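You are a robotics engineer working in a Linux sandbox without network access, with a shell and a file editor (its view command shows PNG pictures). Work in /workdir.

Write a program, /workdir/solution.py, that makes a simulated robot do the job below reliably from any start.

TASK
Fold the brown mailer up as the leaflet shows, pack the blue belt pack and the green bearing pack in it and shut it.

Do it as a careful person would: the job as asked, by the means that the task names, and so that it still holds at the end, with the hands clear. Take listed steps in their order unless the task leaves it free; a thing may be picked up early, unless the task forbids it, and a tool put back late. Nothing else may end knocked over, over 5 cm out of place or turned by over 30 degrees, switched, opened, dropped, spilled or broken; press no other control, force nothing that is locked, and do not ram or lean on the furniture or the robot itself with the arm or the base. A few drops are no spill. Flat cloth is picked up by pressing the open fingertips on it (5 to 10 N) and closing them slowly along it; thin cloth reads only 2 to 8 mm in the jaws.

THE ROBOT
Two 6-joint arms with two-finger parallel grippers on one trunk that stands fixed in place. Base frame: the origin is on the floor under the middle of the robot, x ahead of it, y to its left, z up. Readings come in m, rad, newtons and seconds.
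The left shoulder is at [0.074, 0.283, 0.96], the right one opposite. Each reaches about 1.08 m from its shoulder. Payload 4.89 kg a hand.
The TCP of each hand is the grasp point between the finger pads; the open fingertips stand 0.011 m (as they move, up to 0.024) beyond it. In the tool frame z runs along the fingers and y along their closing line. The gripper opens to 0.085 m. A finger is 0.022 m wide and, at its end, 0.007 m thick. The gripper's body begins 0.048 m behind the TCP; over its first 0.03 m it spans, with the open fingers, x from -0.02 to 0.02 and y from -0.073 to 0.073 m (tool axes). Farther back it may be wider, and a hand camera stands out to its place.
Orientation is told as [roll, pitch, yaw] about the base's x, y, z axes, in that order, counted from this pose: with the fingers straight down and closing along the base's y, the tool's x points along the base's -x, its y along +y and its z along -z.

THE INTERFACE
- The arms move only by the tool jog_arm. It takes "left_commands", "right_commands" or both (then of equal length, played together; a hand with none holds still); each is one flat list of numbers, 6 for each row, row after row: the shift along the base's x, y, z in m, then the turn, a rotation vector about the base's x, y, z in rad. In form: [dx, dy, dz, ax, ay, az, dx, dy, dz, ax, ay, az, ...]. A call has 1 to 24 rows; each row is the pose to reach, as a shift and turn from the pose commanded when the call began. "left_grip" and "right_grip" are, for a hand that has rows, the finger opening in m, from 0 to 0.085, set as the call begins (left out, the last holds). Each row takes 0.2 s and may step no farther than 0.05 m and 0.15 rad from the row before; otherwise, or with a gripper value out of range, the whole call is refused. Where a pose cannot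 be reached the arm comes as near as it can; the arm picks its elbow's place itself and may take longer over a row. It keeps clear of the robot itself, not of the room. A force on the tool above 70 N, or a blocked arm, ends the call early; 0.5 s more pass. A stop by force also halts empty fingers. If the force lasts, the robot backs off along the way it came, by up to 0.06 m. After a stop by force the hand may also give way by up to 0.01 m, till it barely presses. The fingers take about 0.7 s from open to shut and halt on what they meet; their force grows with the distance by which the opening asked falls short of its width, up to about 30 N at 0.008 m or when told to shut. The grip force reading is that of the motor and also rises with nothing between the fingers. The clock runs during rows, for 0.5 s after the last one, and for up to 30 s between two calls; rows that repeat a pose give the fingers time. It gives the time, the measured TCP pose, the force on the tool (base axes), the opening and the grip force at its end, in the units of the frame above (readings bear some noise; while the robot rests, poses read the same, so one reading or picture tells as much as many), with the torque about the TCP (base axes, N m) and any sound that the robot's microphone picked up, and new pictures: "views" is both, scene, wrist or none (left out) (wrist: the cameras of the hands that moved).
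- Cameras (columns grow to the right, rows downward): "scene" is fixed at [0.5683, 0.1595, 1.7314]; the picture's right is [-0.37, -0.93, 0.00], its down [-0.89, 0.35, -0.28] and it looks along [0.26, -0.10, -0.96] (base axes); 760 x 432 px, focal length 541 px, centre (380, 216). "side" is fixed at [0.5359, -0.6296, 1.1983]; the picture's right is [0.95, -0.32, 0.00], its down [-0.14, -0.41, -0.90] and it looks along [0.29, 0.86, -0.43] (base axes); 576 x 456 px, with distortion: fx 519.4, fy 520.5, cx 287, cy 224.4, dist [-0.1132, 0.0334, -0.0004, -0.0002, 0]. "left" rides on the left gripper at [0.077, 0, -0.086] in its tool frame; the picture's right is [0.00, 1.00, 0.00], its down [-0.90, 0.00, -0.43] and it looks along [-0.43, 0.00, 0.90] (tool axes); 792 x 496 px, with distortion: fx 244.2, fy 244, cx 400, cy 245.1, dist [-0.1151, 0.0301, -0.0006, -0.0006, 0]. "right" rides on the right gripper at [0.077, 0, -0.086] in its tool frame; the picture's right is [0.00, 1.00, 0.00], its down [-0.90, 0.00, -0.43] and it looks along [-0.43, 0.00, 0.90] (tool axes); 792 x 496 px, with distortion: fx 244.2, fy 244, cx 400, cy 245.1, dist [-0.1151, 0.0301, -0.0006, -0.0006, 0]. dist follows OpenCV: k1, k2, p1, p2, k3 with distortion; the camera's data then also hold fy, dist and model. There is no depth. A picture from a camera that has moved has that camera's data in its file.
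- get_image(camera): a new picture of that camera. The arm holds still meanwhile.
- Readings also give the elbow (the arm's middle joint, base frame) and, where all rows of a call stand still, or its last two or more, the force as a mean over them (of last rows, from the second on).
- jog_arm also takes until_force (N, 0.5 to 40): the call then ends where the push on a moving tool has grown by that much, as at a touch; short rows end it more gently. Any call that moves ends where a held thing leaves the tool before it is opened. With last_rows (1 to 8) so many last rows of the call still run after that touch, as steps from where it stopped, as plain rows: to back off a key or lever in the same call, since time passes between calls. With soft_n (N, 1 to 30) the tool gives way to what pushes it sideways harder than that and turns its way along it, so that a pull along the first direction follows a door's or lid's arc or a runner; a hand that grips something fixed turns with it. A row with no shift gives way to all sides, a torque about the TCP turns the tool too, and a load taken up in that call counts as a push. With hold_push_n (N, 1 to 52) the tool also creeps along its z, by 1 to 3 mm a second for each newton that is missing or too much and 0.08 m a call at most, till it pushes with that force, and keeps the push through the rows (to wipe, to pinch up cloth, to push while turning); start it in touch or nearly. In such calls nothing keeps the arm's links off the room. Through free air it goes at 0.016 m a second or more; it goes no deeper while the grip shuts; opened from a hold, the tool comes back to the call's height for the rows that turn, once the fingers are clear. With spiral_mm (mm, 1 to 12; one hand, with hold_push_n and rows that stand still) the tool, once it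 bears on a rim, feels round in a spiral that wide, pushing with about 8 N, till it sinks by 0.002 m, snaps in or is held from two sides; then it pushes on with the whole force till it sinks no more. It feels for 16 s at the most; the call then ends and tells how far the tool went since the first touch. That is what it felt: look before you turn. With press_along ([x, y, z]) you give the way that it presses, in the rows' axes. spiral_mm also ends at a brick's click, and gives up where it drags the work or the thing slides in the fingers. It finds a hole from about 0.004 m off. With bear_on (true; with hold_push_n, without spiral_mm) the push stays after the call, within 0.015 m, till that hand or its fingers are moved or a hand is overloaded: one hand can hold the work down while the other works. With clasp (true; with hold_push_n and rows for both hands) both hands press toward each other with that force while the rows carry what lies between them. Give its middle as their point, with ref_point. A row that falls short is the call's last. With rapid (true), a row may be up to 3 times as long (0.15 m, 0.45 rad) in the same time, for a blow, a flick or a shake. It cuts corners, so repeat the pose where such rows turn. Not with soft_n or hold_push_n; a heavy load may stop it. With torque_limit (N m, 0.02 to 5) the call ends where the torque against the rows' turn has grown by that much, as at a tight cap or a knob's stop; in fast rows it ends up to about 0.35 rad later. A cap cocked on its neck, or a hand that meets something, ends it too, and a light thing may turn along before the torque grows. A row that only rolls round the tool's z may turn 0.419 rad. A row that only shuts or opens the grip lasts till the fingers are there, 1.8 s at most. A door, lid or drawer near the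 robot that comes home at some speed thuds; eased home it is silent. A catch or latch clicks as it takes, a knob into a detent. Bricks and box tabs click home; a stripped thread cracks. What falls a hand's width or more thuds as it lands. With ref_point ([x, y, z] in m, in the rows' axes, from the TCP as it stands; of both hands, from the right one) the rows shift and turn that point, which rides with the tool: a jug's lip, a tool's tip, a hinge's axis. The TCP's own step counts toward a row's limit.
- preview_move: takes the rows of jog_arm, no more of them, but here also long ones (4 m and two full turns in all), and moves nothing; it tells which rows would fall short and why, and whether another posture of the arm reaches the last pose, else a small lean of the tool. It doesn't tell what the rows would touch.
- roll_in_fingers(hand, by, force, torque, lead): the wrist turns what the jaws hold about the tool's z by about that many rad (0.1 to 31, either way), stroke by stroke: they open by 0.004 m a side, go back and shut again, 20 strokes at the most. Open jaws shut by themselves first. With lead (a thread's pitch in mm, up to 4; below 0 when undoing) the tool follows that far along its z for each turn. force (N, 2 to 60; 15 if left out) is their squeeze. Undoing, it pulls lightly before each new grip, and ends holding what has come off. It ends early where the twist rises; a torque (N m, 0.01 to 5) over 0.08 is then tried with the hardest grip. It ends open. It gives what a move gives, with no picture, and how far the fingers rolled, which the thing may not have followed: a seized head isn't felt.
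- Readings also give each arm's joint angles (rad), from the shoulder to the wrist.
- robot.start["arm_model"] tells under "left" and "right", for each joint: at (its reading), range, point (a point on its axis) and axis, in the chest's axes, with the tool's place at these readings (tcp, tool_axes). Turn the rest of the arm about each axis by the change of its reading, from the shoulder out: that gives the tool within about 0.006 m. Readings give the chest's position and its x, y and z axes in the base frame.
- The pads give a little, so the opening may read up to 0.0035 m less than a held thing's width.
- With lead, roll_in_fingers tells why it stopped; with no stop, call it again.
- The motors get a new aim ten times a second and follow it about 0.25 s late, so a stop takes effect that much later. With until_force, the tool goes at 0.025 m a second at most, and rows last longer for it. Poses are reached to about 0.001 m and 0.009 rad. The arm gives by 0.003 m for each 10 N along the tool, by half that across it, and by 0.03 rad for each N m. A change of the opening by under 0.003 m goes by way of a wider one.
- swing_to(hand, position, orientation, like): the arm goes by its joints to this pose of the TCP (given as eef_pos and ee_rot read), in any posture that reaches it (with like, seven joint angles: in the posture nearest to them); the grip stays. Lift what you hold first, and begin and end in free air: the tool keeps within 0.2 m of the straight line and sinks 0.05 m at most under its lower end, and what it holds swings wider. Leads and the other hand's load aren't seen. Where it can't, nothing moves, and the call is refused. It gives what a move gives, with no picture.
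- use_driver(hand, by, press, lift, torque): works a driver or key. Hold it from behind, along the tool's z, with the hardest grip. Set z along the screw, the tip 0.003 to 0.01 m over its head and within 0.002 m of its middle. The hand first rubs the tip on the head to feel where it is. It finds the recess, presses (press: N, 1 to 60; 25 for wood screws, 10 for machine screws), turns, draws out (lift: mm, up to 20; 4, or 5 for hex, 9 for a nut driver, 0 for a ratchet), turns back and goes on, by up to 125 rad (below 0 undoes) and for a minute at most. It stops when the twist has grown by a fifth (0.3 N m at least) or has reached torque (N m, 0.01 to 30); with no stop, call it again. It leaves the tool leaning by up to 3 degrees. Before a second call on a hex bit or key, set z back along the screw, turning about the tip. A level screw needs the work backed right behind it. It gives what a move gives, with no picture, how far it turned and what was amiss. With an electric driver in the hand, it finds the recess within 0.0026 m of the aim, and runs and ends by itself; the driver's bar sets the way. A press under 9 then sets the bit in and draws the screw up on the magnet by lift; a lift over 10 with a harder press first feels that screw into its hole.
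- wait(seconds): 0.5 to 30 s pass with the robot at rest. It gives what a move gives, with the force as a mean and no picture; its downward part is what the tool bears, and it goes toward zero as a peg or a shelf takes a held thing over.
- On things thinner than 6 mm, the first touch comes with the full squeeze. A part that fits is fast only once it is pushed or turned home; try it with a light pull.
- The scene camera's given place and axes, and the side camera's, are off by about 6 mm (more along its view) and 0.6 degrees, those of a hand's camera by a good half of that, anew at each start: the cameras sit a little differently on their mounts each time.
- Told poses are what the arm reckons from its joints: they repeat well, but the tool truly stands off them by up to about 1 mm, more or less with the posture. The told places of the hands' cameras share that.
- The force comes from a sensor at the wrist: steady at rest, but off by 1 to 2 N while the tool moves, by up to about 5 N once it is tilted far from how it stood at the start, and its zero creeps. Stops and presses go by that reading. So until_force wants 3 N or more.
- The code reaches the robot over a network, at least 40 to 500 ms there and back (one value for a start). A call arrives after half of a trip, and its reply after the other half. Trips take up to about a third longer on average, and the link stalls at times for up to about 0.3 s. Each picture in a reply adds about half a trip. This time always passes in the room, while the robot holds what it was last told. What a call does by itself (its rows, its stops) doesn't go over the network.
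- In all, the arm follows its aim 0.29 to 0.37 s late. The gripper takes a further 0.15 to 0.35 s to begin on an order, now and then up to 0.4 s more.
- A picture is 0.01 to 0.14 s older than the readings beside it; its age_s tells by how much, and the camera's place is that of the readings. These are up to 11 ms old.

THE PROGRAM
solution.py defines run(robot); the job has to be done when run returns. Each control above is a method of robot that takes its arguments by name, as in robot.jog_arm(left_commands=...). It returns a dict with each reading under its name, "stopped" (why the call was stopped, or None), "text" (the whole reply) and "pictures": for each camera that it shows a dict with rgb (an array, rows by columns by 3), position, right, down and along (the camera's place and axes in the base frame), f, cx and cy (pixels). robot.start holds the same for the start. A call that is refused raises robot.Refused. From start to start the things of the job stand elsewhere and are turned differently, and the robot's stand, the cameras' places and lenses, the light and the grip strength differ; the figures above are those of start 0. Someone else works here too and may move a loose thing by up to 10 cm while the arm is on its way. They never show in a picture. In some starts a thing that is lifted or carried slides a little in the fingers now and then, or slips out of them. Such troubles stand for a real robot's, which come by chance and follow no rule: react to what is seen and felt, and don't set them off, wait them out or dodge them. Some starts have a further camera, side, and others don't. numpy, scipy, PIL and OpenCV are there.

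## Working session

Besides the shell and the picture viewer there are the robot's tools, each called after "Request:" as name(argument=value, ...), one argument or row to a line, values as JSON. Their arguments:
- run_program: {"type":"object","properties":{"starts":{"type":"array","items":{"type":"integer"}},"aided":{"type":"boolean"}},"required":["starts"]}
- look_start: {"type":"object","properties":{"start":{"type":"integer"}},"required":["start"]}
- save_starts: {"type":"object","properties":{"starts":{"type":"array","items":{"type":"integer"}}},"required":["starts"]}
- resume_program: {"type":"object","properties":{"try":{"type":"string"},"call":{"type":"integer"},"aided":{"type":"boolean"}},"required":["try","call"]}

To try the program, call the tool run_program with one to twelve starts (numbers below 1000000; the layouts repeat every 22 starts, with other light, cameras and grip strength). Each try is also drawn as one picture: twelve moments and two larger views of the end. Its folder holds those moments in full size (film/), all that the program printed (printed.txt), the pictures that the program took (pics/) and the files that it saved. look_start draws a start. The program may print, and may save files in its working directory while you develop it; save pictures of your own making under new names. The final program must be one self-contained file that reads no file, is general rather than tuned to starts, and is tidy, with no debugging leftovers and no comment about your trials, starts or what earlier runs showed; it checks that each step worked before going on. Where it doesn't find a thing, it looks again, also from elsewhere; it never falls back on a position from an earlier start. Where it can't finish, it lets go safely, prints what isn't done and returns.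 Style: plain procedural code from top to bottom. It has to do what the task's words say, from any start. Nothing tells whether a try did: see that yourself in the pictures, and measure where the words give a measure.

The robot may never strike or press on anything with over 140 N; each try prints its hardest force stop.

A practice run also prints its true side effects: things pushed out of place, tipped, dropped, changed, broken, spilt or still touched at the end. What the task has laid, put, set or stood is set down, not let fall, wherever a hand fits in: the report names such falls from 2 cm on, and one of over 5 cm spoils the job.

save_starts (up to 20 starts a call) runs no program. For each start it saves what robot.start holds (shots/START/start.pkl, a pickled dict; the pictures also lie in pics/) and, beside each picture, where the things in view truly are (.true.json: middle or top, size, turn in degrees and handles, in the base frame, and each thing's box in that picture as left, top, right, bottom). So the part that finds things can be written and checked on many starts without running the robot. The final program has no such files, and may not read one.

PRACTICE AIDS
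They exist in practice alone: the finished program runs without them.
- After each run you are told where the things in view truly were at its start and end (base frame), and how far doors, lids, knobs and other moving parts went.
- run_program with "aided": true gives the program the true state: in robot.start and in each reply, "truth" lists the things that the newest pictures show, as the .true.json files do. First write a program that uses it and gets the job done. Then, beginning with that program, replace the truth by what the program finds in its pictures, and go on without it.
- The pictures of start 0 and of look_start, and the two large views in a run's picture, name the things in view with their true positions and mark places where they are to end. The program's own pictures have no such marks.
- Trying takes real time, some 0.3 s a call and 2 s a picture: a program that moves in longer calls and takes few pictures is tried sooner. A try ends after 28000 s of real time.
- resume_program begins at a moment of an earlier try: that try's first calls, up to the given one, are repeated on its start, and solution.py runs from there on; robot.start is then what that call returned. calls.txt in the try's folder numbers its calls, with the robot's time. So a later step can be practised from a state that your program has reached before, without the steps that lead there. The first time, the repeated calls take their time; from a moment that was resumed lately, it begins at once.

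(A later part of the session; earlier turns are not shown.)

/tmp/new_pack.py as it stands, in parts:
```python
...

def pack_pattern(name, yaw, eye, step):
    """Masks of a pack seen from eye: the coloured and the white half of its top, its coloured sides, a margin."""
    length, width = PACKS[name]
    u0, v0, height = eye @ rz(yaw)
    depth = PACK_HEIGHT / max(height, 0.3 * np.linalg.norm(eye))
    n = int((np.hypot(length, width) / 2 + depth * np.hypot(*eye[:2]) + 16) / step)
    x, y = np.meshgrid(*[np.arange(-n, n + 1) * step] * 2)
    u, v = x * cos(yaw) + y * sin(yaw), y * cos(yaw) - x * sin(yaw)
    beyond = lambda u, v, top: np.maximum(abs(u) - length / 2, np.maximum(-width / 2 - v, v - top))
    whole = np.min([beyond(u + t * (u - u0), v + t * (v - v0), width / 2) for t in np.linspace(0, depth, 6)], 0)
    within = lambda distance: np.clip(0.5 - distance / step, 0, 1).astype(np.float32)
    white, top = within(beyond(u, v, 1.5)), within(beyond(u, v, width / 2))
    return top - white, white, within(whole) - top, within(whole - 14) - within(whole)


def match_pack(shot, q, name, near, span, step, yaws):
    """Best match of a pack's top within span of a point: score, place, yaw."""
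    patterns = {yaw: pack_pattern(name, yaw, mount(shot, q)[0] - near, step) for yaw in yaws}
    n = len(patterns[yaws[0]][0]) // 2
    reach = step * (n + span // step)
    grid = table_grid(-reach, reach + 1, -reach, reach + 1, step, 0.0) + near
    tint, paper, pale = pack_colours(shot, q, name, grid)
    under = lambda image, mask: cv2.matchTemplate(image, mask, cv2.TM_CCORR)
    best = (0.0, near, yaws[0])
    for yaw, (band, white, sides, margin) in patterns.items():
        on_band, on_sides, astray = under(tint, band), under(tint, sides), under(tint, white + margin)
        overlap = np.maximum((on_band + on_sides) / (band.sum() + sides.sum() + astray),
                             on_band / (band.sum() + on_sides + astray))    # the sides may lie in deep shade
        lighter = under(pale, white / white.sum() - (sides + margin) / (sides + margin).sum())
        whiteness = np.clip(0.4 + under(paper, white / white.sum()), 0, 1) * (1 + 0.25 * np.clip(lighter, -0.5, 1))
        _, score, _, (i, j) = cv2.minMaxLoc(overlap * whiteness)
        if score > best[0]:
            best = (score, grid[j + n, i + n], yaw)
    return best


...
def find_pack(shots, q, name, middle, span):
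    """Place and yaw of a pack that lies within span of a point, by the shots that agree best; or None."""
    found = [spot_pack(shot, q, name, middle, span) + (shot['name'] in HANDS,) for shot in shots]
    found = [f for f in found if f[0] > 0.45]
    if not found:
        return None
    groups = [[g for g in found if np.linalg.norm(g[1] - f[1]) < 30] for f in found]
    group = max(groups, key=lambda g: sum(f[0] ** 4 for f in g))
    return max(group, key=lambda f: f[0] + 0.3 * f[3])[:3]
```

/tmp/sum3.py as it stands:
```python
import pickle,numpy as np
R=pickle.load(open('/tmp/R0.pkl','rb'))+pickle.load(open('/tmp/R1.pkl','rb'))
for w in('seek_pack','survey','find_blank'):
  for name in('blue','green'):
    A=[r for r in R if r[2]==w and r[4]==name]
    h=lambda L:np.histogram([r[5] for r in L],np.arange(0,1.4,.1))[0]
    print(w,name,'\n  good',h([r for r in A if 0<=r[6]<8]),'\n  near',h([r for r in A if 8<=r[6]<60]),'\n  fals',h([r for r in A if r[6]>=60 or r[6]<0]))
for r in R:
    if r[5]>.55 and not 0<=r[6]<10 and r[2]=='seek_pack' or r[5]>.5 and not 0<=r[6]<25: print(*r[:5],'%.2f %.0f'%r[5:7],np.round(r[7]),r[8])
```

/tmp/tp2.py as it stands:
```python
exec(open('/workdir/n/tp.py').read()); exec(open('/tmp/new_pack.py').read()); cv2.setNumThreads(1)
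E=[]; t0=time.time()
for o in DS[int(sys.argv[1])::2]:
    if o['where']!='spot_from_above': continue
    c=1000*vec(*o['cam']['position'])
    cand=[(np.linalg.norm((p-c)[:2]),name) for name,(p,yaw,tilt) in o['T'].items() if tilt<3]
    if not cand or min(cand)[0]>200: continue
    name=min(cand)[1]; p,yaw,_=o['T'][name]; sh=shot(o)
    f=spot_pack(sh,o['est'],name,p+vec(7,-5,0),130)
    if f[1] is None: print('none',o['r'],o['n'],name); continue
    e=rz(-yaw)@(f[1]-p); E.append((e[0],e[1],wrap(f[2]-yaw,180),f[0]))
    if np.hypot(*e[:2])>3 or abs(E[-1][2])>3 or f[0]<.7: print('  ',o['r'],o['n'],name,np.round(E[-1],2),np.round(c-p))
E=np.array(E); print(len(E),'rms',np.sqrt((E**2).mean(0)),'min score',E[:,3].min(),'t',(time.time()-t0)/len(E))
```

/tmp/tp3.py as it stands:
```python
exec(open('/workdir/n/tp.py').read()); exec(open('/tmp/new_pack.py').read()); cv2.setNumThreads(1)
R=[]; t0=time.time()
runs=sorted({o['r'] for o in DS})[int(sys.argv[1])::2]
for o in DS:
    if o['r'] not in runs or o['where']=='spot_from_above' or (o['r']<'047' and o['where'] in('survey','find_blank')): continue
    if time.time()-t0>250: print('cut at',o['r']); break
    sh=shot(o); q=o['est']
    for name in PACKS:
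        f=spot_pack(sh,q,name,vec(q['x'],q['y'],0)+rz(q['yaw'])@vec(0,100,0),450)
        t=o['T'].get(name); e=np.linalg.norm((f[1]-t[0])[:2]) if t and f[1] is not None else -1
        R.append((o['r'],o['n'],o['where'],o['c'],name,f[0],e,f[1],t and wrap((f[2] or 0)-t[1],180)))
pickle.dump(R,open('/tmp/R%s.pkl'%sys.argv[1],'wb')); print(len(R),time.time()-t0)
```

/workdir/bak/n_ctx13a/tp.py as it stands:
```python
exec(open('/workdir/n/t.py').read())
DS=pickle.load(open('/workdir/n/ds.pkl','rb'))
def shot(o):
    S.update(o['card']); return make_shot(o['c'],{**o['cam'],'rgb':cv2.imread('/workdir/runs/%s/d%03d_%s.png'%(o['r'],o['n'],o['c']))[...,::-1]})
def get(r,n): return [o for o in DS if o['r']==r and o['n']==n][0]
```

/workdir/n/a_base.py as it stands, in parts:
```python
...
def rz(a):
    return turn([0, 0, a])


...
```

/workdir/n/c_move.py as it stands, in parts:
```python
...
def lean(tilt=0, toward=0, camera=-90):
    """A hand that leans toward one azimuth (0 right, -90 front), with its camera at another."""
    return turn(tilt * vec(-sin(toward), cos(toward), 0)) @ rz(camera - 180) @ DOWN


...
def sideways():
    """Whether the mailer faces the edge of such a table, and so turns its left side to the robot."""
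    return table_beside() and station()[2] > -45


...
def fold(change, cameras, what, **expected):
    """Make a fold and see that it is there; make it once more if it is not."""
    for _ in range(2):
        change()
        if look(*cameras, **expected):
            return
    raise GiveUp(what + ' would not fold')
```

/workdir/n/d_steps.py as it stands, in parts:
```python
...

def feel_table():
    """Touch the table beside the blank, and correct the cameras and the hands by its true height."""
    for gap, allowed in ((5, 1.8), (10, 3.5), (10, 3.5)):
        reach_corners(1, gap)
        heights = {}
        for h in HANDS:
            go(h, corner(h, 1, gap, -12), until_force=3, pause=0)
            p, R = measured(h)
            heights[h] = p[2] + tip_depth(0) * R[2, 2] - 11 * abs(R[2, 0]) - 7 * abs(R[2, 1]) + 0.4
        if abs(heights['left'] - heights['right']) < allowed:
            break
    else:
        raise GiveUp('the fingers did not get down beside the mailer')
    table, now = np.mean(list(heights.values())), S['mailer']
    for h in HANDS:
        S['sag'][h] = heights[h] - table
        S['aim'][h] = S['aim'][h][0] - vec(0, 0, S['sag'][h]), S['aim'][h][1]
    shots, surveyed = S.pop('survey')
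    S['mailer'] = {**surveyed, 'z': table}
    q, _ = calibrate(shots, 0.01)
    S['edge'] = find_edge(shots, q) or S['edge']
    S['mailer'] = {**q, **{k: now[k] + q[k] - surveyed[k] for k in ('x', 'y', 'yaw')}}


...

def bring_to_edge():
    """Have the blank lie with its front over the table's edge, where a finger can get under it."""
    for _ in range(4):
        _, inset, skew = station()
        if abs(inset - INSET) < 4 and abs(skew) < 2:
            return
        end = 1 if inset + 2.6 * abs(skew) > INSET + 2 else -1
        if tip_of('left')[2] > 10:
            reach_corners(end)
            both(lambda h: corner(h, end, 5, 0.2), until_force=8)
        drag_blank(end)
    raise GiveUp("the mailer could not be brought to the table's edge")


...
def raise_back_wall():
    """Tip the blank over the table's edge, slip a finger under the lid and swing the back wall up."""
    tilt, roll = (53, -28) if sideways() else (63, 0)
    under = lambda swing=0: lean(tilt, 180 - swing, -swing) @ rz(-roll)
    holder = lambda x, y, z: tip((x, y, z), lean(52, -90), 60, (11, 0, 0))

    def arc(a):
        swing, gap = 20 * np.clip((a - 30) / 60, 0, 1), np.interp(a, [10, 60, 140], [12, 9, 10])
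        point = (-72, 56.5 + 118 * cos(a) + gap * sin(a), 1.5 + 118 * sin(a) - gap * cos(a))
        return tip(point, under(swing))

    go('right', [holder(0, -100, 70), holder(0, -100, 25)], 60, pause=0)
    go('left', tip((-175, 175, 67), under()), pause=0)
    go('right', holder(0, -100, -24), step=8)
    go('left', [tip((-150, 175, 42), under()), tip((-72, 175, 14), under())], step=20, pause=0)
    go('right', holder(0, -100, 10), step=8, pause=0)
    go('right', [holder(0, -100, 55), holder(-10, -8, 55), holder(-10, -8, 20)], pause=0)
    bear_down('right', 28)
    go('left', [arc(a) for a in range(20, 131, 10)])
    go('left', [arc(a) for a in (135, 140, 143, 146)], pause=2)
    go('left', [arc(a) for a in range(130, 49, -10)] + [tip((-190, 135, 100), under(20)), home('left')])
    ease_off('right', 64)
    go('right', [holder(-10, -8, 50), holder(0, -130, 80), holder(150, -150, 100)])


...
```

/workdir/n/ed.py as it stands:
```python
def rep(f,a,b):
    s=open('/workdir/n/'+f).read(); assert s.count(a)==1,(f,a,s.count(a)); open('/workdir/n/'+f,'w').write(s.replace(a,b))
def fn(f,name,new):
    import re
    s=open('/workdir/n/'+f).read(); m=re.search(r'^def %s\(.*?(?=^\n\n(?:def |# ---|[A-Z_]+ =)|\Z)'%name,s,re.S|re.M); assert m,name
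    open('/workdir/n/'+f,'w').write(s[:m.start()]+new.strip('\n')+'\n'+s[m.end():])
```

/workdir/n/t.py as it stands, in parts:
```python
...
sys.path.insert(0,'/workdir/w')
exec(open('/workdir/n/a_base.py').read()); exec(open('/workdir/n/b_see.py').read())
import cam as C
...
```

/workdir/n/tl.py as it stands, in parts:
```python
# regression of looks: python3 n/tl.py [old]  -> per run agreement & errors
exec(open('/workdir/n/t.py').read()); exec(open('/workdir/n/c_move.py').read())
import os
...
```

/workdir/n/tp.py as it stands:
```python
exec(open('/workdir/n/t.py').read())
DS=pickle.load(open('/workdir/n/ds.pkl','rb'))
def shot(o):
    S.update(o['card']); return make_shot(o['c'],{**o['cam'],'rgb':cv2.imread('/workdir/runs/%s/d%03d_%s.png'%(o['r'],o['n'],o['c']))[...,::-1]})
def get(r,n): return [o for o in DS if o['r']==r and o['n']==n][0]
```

View /tmp/m.png

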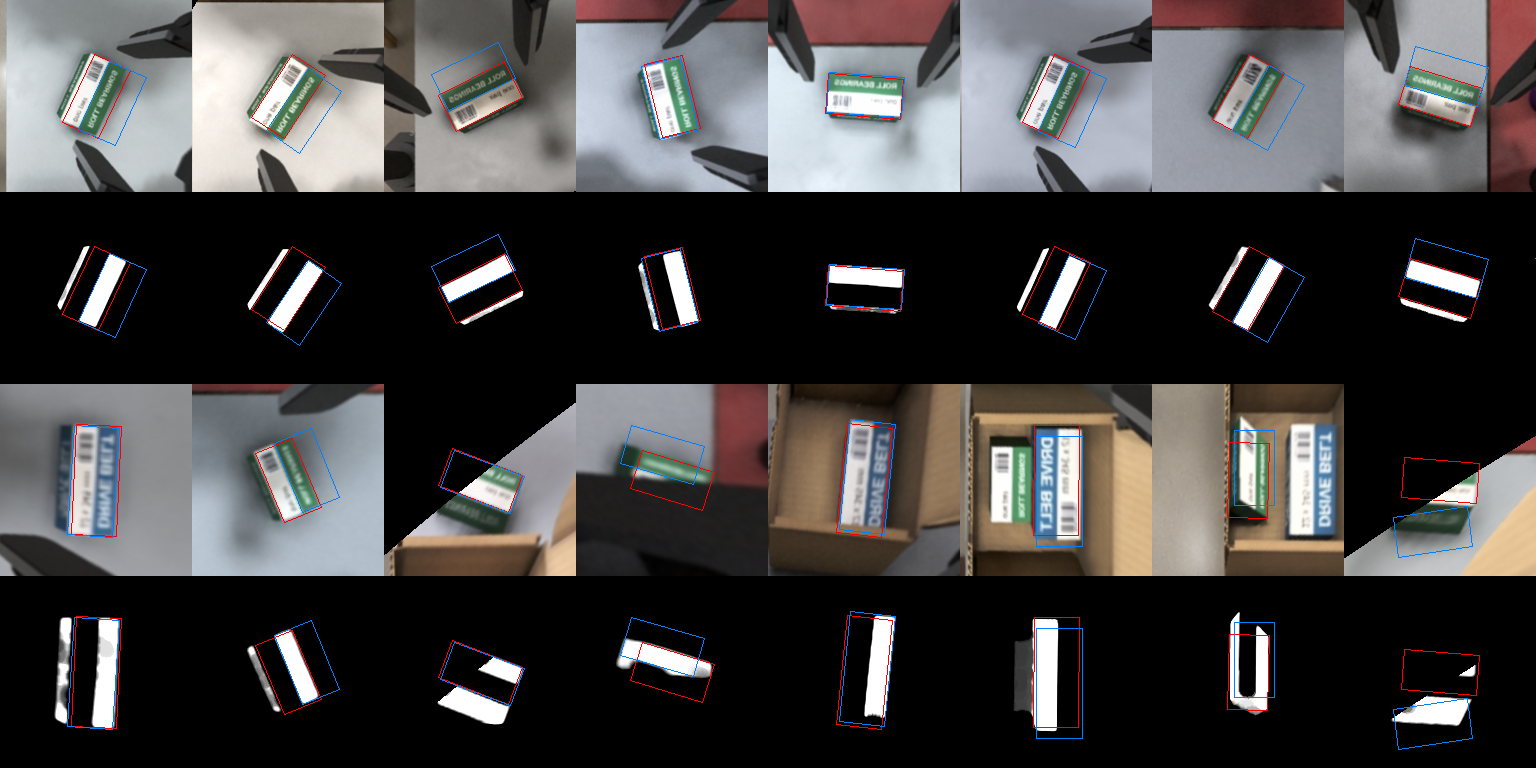

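```bash
cd /workdir; python3 - <<'E'
s=open('/tmp/new_pack.py').read()
def rep(a,b):
    global s
    assert s.count(a)==1,a; s=s.replace(a,b)
rep('np.hypot(*eye[:2]) + 16) / step','np.hypot(*eye[:2]) + 32) / step')
rep('''return top - white, white, within(whole) - top, within(whole - 14) - within(whole)''','''return top - white, white, within(whole) - top, within(whole - 12) - top, within(whole - 32) - within(whole)''')
rep('its coloured sides, a margin.','its sides, and two margins.')
rep('(band, white, sides, margin)','(band, white, sides, beside, margin)')
rep('(sides + margin) / (sides + margin).sum()','beside / beside.sum()')
rep('on_band / (band.sum() + on_sides + astray))','0.96 * on_band / (band.sum() + on_sides + astray))')
open('/tmp/new_pack.py','w').write(s)
E
(timeout 300 python3 /tmp/tp3.py 0; timeout 100 python3 /tmp/tp2.py 0 > /tmp/o0) & (timeout 300 python3 /tmp/tp3.py 1;  timeout 100 python3 /tmp/tp2.py 1 > /tmp/o1); wait; python3 /tmp/sum3.py; cat /tmp/o0 /tmp/o1
```

```text
390 124.1756706237793
438 145.14463806152344
seek_pack blue 
  good [  0   0   0   1   0   1   2   0   2  55 199  32   0] 
  near [0 2 2 0 1 0 0 0 0 7 3 0 0] 
  fals [0 0 0 0 0 0 0 0 0 0 0 0 0]
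seek_pack green 
  good [ 0  0  0  0  0  4 11 16 19 70 46  2  0] 
  near [0 6 5 8 9 7 7 3 0 0 0 0 0] 
  fals [64 16  3  6  3  2  0  0  0  0  0  0  0]
survey blue 
  good [ 0  0  0  0  0  2  1  0  6 11 14  1  0] 
  near [0 0 0 0 0 0 1 1 2 0 0 0 0] 
  fals [19 15  3  0  0  0  0  0  0  0  0  0  0]
survey green 
  good [ 0  0  0  1  0  1  0  4 13  5  2  1  0] 
  near [0 0 2 2 1 3 0 2 0 0 0 0 0] 
  fals [22  4  7  6  0  0  0  0  0  0  0  0  0]
find_blank blue 
  good [0 0 0 0 0 1 0 1 0 3 1 0 0] 
  near [ 0  0  0  0  0  0  0  1  0 10  2  0  0] 
  fals [0 0 0 0 0 0 0 0 0 0 0 0 0]
find_blank green 
  good [0 0 0 0 0 0 0 0 1 7 0 0 0] 
  near [0 0 0 0 0 0 0 0 2 8 1 0 0] 
  fals [0 0 0 0 0 0 0 0 0 0 0 0 0]
041_start0 162 seek_pack left green 0.56 54 [ 770. -120.  757.] -4.0
041_start0 163 seek_pack right green 0.68 25 [ 771. -196.  757.] -6.0
041_start0 176 seek_pack left green 0.59 53 [ 769. -121.  757.] -2.0
041_start0 177 seek_pack right green 0.69 24 [ 771. -195.  757.] -2.0
041_start0 184 seek_pack left green 0.57 54 [ 769. -121.  757.] -2.0
041_start0 185 seek_pack right green 0.69 24 [ 771. -195.  757.] -2.0
041_start0 186 seek_pack left green 0.57 54 [ 769. -121.  757.] -2.0
041_start0 187 seek_pack right green 0.69 24 [ 771. -195.  757.] -2.0
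041_start0 191 seek_pack left green 0.57 54 [ 769. -121.  757.] -2.0
041_start0 193 seek_pack scene blue 0.93 14 [695. 133. 757.] 0.0
043_start0 183 seek_pack left green 0.56 14 [637.  95. 757.] -1.0
043_start0 184 seek_pack right green 0.56 11 [637. 117. 757.] -1.0
043_start14 156 seek_pack right green 0.70 12 [ 800. -112.  757.] -1.0
043_start14 168 seek_pack right green 0.70 12 [ 800. -112.  757.] -1.0
047_start29 166 seek_pack right green 0.72 25 [ 907. -127.  757.] -1.0
047_start29 174 seek_pack right green 0.72 25 [ 907. -127.  757.] -1.0
047_start40 191 seek_pack left blue 0.95 12 [756. 137. 757.] 1.0
050_start34 185 seek_pack right green 0.51 370 [1183.  189.  757.] 21.0
050_start34 193 seek_pack right green 0.51 370 [1183.  189.  757.] 21.0
055_start137 3 survey left green 0.50 56 [902.   8. 757.] 64.0
043_start20 158 seek_pack left green 0.61 14 [ 809. -214.  758.] -34.0
043_start20 170 seek_pack left green 0.62 14 [ 809. -214.  758.] -34.0
047_start27 202 seek_pack right blue 0.95 12 [706. 175. 756.] -1.0
047_start41 7 survey right green 0.53 40 [1059. -107.  757.] -38.0
050_start9 6 survey left blue 0.70 28 [296. 302. 757.] -1.0
050_start9 6 survey left green 0.72 26 [864. 389. 757.] -1.0
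050_start9 220 seek_pack left blue 1.02 11 [656.  83. 757.] 0.0
055_start141 6 survey left green 0.72 29 [862. 386. 757.] -5.0
   042_start18 189 green [-3.63  0.26  0.    0.98] [-21.  75. 207.]
   042_start19 186 green [-4.58 -0.53  0.    1.05] [-133.  -85.   96.]
   042_start5 175 green [-3.52 -2.42  0.    0.88] [-79.  25. 182.]
   042_start8 175 green [-0.3  -5.38  1.    0.97] [-121.  -53.   89.]
   042_start8 190 green [-1.24 -3.84 -1.    0.9 ] [-73. -34. 129.]
   043_start16 190 green [-3.87 -0.53  0.    1.02] [-109.  -68.   90.]
   043_start16 204 green [-3.88 -0.46 -1.    0.93] [-68. -39. 129.]
   047_start23 171 green [-0.85 -3.43  0.    0.93] [-27.  76. 131.]
   047_start39 168 green [-0.57 -3.15  1.    1.08] [-57.  46. 208.]
   050_start9 183 blue [ 3.03  0.29 -1.    1.04] [-18. -80. 140.]
   055_start141 205 blue [-0.19 -3.16 -1.    1.04] [-26. -74. 141.]
127 rms [1.53 1.2  0.79 1.  ] min score 0.8821319937705994 t 0.28239260508319525
   042_start18 176 green [-4.34 -1.55  1.    1.09] [-150.  -57.   80.]
   042_start18 191 green [-2.99  0.56  0.    0.97] [-21.  72. 129.]
   042_start7 176 green [ 3.39 -2.18  1.    1.01] [  1.  77. 129.]
   042_start8 173 green [ 0.12 -4.47  1.    0.95] [-145.  -73.  160.]
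   042_start8 188 green [ 0.54 -3.56 -1.    0.89] [-74. -33. 208.]
   047_start23 169 green [-1.77 -3.06  0.    0.99] [-29.  76. 208.]
   047_start26 171 green [ 3.2  -0.02  1.    0.92] [-54.  56. 207.]
   047_start30 169 green [-2.29 -6.1  -1.    0.99] [-130.  -52.   71.]
   047_start30 183 green [-2.6  -3.2  -1.    0.92] [-73. -29. 129.]
   047_start39 170 green [ 1.16 -3.63  1.    1.15] [-53.  49. 129.]
   055_start141 203 blue [ 1.39 -3.25 -1.    1.06] [-22. -74. 219.]
128 rms [1.31 1.31 0.78 1.  ] min score 0.8075353503227234 t 0.2962638083845377
```

```bash
cd /workdir; python3 - <<'E'
exec(open('/workdir/n/ed.py').read())
s=open('n/b_see.py').read(); new=open('/tmp/new_pack.py').read().replace('if f[0] > 0.45','if f[0] > 0.55')
open('n/b_see.py','w').write(s[:s.index('def pack_pattern')]+new)
rep('d_steps.py','''    tilt, roll = (53, -28) if sideways() else (63, 0)
    under = lambda swing=0: lean(tilt, 180 - swing, -swing) @ rz(-roll)
''','''    bring_to_edge()
    first_swing, roll = (-6, 24) if sideways() else (0, 0)
    under = lambda swing=first_swing: lean(63, 180 - swing, -swing) @ rz(roll)
''')
rep('d_steps.py',"swing, gap = 20 * np.clip((a - 30) / 60, 0, 1), np","swing, gap = np.interp(a, [30, 90], [first_swing, 20]), np")
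rep('d_steps.py',"        feel_table()\n        bring_to_edge()\n","        feel_table()\n")
rep('c_move.py','''make it once more if it is not."""
    for _ in range(2):''','''make it again if it is not."""
    for _ in range(3):''')
E
sed -n '/^PACKS/,$p' n/b_see.py; awk 'length>120' n/[a-d]_*.py; timeout 200 python3 n/dry.py 9,12,0; ./mk watch=raise_back_wall
```

```text
PACKS = {'blue': (110, 45), 'green': (75, 40)}
PACK_HEIGHT = 16


def pack_colours(shot, q, name, grid):
    """For each point of a grid: how much it has a pack's colour, whether it may be white, and how pale it is."""
    red, yellow, bright = (from_above(shot, q, grid, k) for k in ('red', 'yellow', 'bright'))
    red0, yellow0 = S.get(('card', shot['name']), CARD)
    red, yellow = np.nan_to_num(red - red0 + CARD[0]), np.nan_to_num(yellow - yellow0 + CARD[1])
    tint = -(red + yellow) if name == 'blue' else 1.5 * np.minimum(-red, yellow)
    letter = cv2.getStructuringElement(cv2.MORPH_ELLIPSE, (2 * int(7 / (grid[0, 1, 0] - grid[0, 0, 0])) + 1,) * 2)
    tint = cv2.morphologyEx(np.clip((tint - 0.12) / 0.22, 0, 1).astype(np.float32), cv2.MORPH_CLOSE, letter)
    bright, hue = np.fmax(bright, 0.25), np.abs(red) + np.abs(yellow)
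    paper = np.clip(np.minimum(bright - 0.25, 0.45 - hue) / 0.15, 0, 1)
    return tint, paper.astype(np.float32), (np.log(bright) - hue).astype(np.float32)


def pack_pattern(name, yaw, eye, step):
    """Masks of a pack seen from eye: the coloured and the white half of its top, its sides, and two margins."""
    length, width = PACKS[name]
    u0, v0, height = eye @ rz(yaw)
    depth = PACK_HEIGHT / max(height, 0.3 * np.linalg.norm(eye))
    n = int((np.hypot(length, width) / 2 + depth * np.hypot(*eye[:2]) + 32) / step)
    x, y = np.meshgrid(*[np.arange(-n, n + 1) * step] * 2)
    u, v = x * cos(yaw) + y * sin(yaw), y * cos(yaw) - x * sin(yaw)
    beyond = lambda u, v, top: np.maximum(abs(u) - length / 2, np.maximum(-width / 2 - v, v - top))
    whole = np.min([beyond(u + t * (u - u0), v + t * (v - v0), width / 2) for t in np.linspace(0, depth, 6)], 0)
    within = lambda distance: np.clip(0.5 - distance / step, 0, 1).astype(np.float32)
    white, top = within(beyond(u, v, 1.5)), within(beyond(u, v, width / 2))
    return top - white, white, within(whole) - top, within(whole - 12) - top, within(whole - 32) - within(whole)


def match_pack(shot, q, name, near, span, step, yaws):
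    """Best match of a pack's top within span of a point: score, place, yaw."""
    patterns = {yaw: pack_pattern(name, yaw, mount(shot, q)[0] - near, step) for yaw in yaws}
    n = len(patterns[yaws[0]][0]) // 2
    reach = step * (n + span // step)
    grid = table_grid(-reach, reach + 1, -reach, reach + 1, step, 0.0) + near
    tint, paper, pale = pack_colours(shot, q, name, grid)
    under = lambda image, mask: cv2.matchTemplate(image, mask, cv2.TM_CCORR)
    best = (0.0, near, yaws[0])
    for yaw, (band, white, sides, beside, margin) in patterns.items():
        on_band, on_sides, astray = under(tint, band), under(tint, sides), under(tint, white + margin)
        overlap = np.maximum((on_band + on_sides) / (band.sum() + sides.sum() + astray),
                             0.96 * on_band / (band.sum() + on_sides + astray))    # the sides may lie in deep shade
        lighter = under(pale, white / white.sum() - beside / beside.sum())
        whiteness = np.clip(0.4 + under(paper, white / white.sum()), 0, 1) * (1 + 0.25 * np.clip(lighter, -0.5, 1))
        _, score, _, (i, j) = cv2.minMaxLoc(overlap * whiteness)
        if score > best[0]:
            best = (score, grid[j + n, i + n], yaw)
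    return best


def spot_pack(shot, q, name, middle, span):
    """Best match of a pack in one shot, among the patches of its colour."""
    grid = table_grid(-span, span, -span, span, 4.0, q['z'] + PACK_HEIGHT + 1) + middle * [1, 1, 0]
    tint = pack_colours(shot, q, name, grid)[0]
    patch = cv2.GaussianBlur(tint, (0, 0), 4) - cv2.GaussianBlur(tint, (0, 0), 10)
    peaks = (patch == cv2.dilate(patch, np.ones((15, 15)))) & (patch > 0.07)
    rough = [match_pack(shot, q, name, near, 45, 3.0, range(0, 360, 12))
             for near in grid[peaks][np.argsort(-patch[peaks])[:6]]]
    if not rough:
        return 0.0, None, None
    _, near, yaw = max(rough, key=lambda f: f[0])
    fine = [match_pack(shot, q, name, near, 27, 1.5, yaw + end + np.arange(-8, 9, 2)) for end in (0, 180)]
    return max(fine, key=lambda f: f[0])


def find_pack(shots, q, name, middle, span):
    """Place and yaw of a pack that lies within span of a point, by the shots that agree best; or None."""
    found = [spot_pack(shot, q, name, middle, span) + (shot['name'] in HANDS,) for shot in shots]
    found = [f for f in found if f[0] > 0.55]
    if not found:
        return None
    groups = [[g for g in found if np.linalg.norm(g[1] - f[1]) < 30] for f in found]
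    group = max(groups, key=lambda g: sum(f[0] ** 4 for f in g))
    return max(group, key=lambda f: f[0] + 0.3 * f[3])[:3]
START 9
   blue [-168. -328.] -15 ['right', 0, 0, 'stow', 0, 8, 45, 67, -15]
   green [-306.  256.] -73 ['left', 90, 25, 'shift', 0, 4, 75, 85, -73]
   green [-200.  265.] -73 ['left', -90, 0, 'stow', 0, 4, 75, 85, -73]
The mailer is folded, packed and shut.
  t 517 calls 210
     raise_back_wall l low=0.05 beam=0.03
     hold_base l box=0.01
     fold_ear r arm=0.01
START 12
   blue [-116. -282.] 80 ['right', -180, 0, 'stow', 0, 8, 45, 67, 80]
   green [-207.  183.] 70 ['left', -270, 0, 'stow', 0, 4, 75, 85, 70]
The mailer is folded, packed and shut.
  t 494 calls 201
     raise_back_wall l low=0.05 beam=0.03
     hold_base l box=0.01
     fold_ear r arm=0.01
START 0
   blue [-282.   76.] 10 ['left', -180, 0, 'stow', 0, 8, 45, 67, 10]
   green [282. 102.] -86 ['right', -90, 0, 'stow', 0, 4, 75, 85, -86]
The mailer is folded, packed and shut.
  t 441 calls 184
     raise_front_wall r arm=0.01 beam=0.01
     fold_ear r arm=0.01
     fold_ear l arm=0.01
UNDEFINED _AID in jog_arm
UNDEFINED _AID in _look
```

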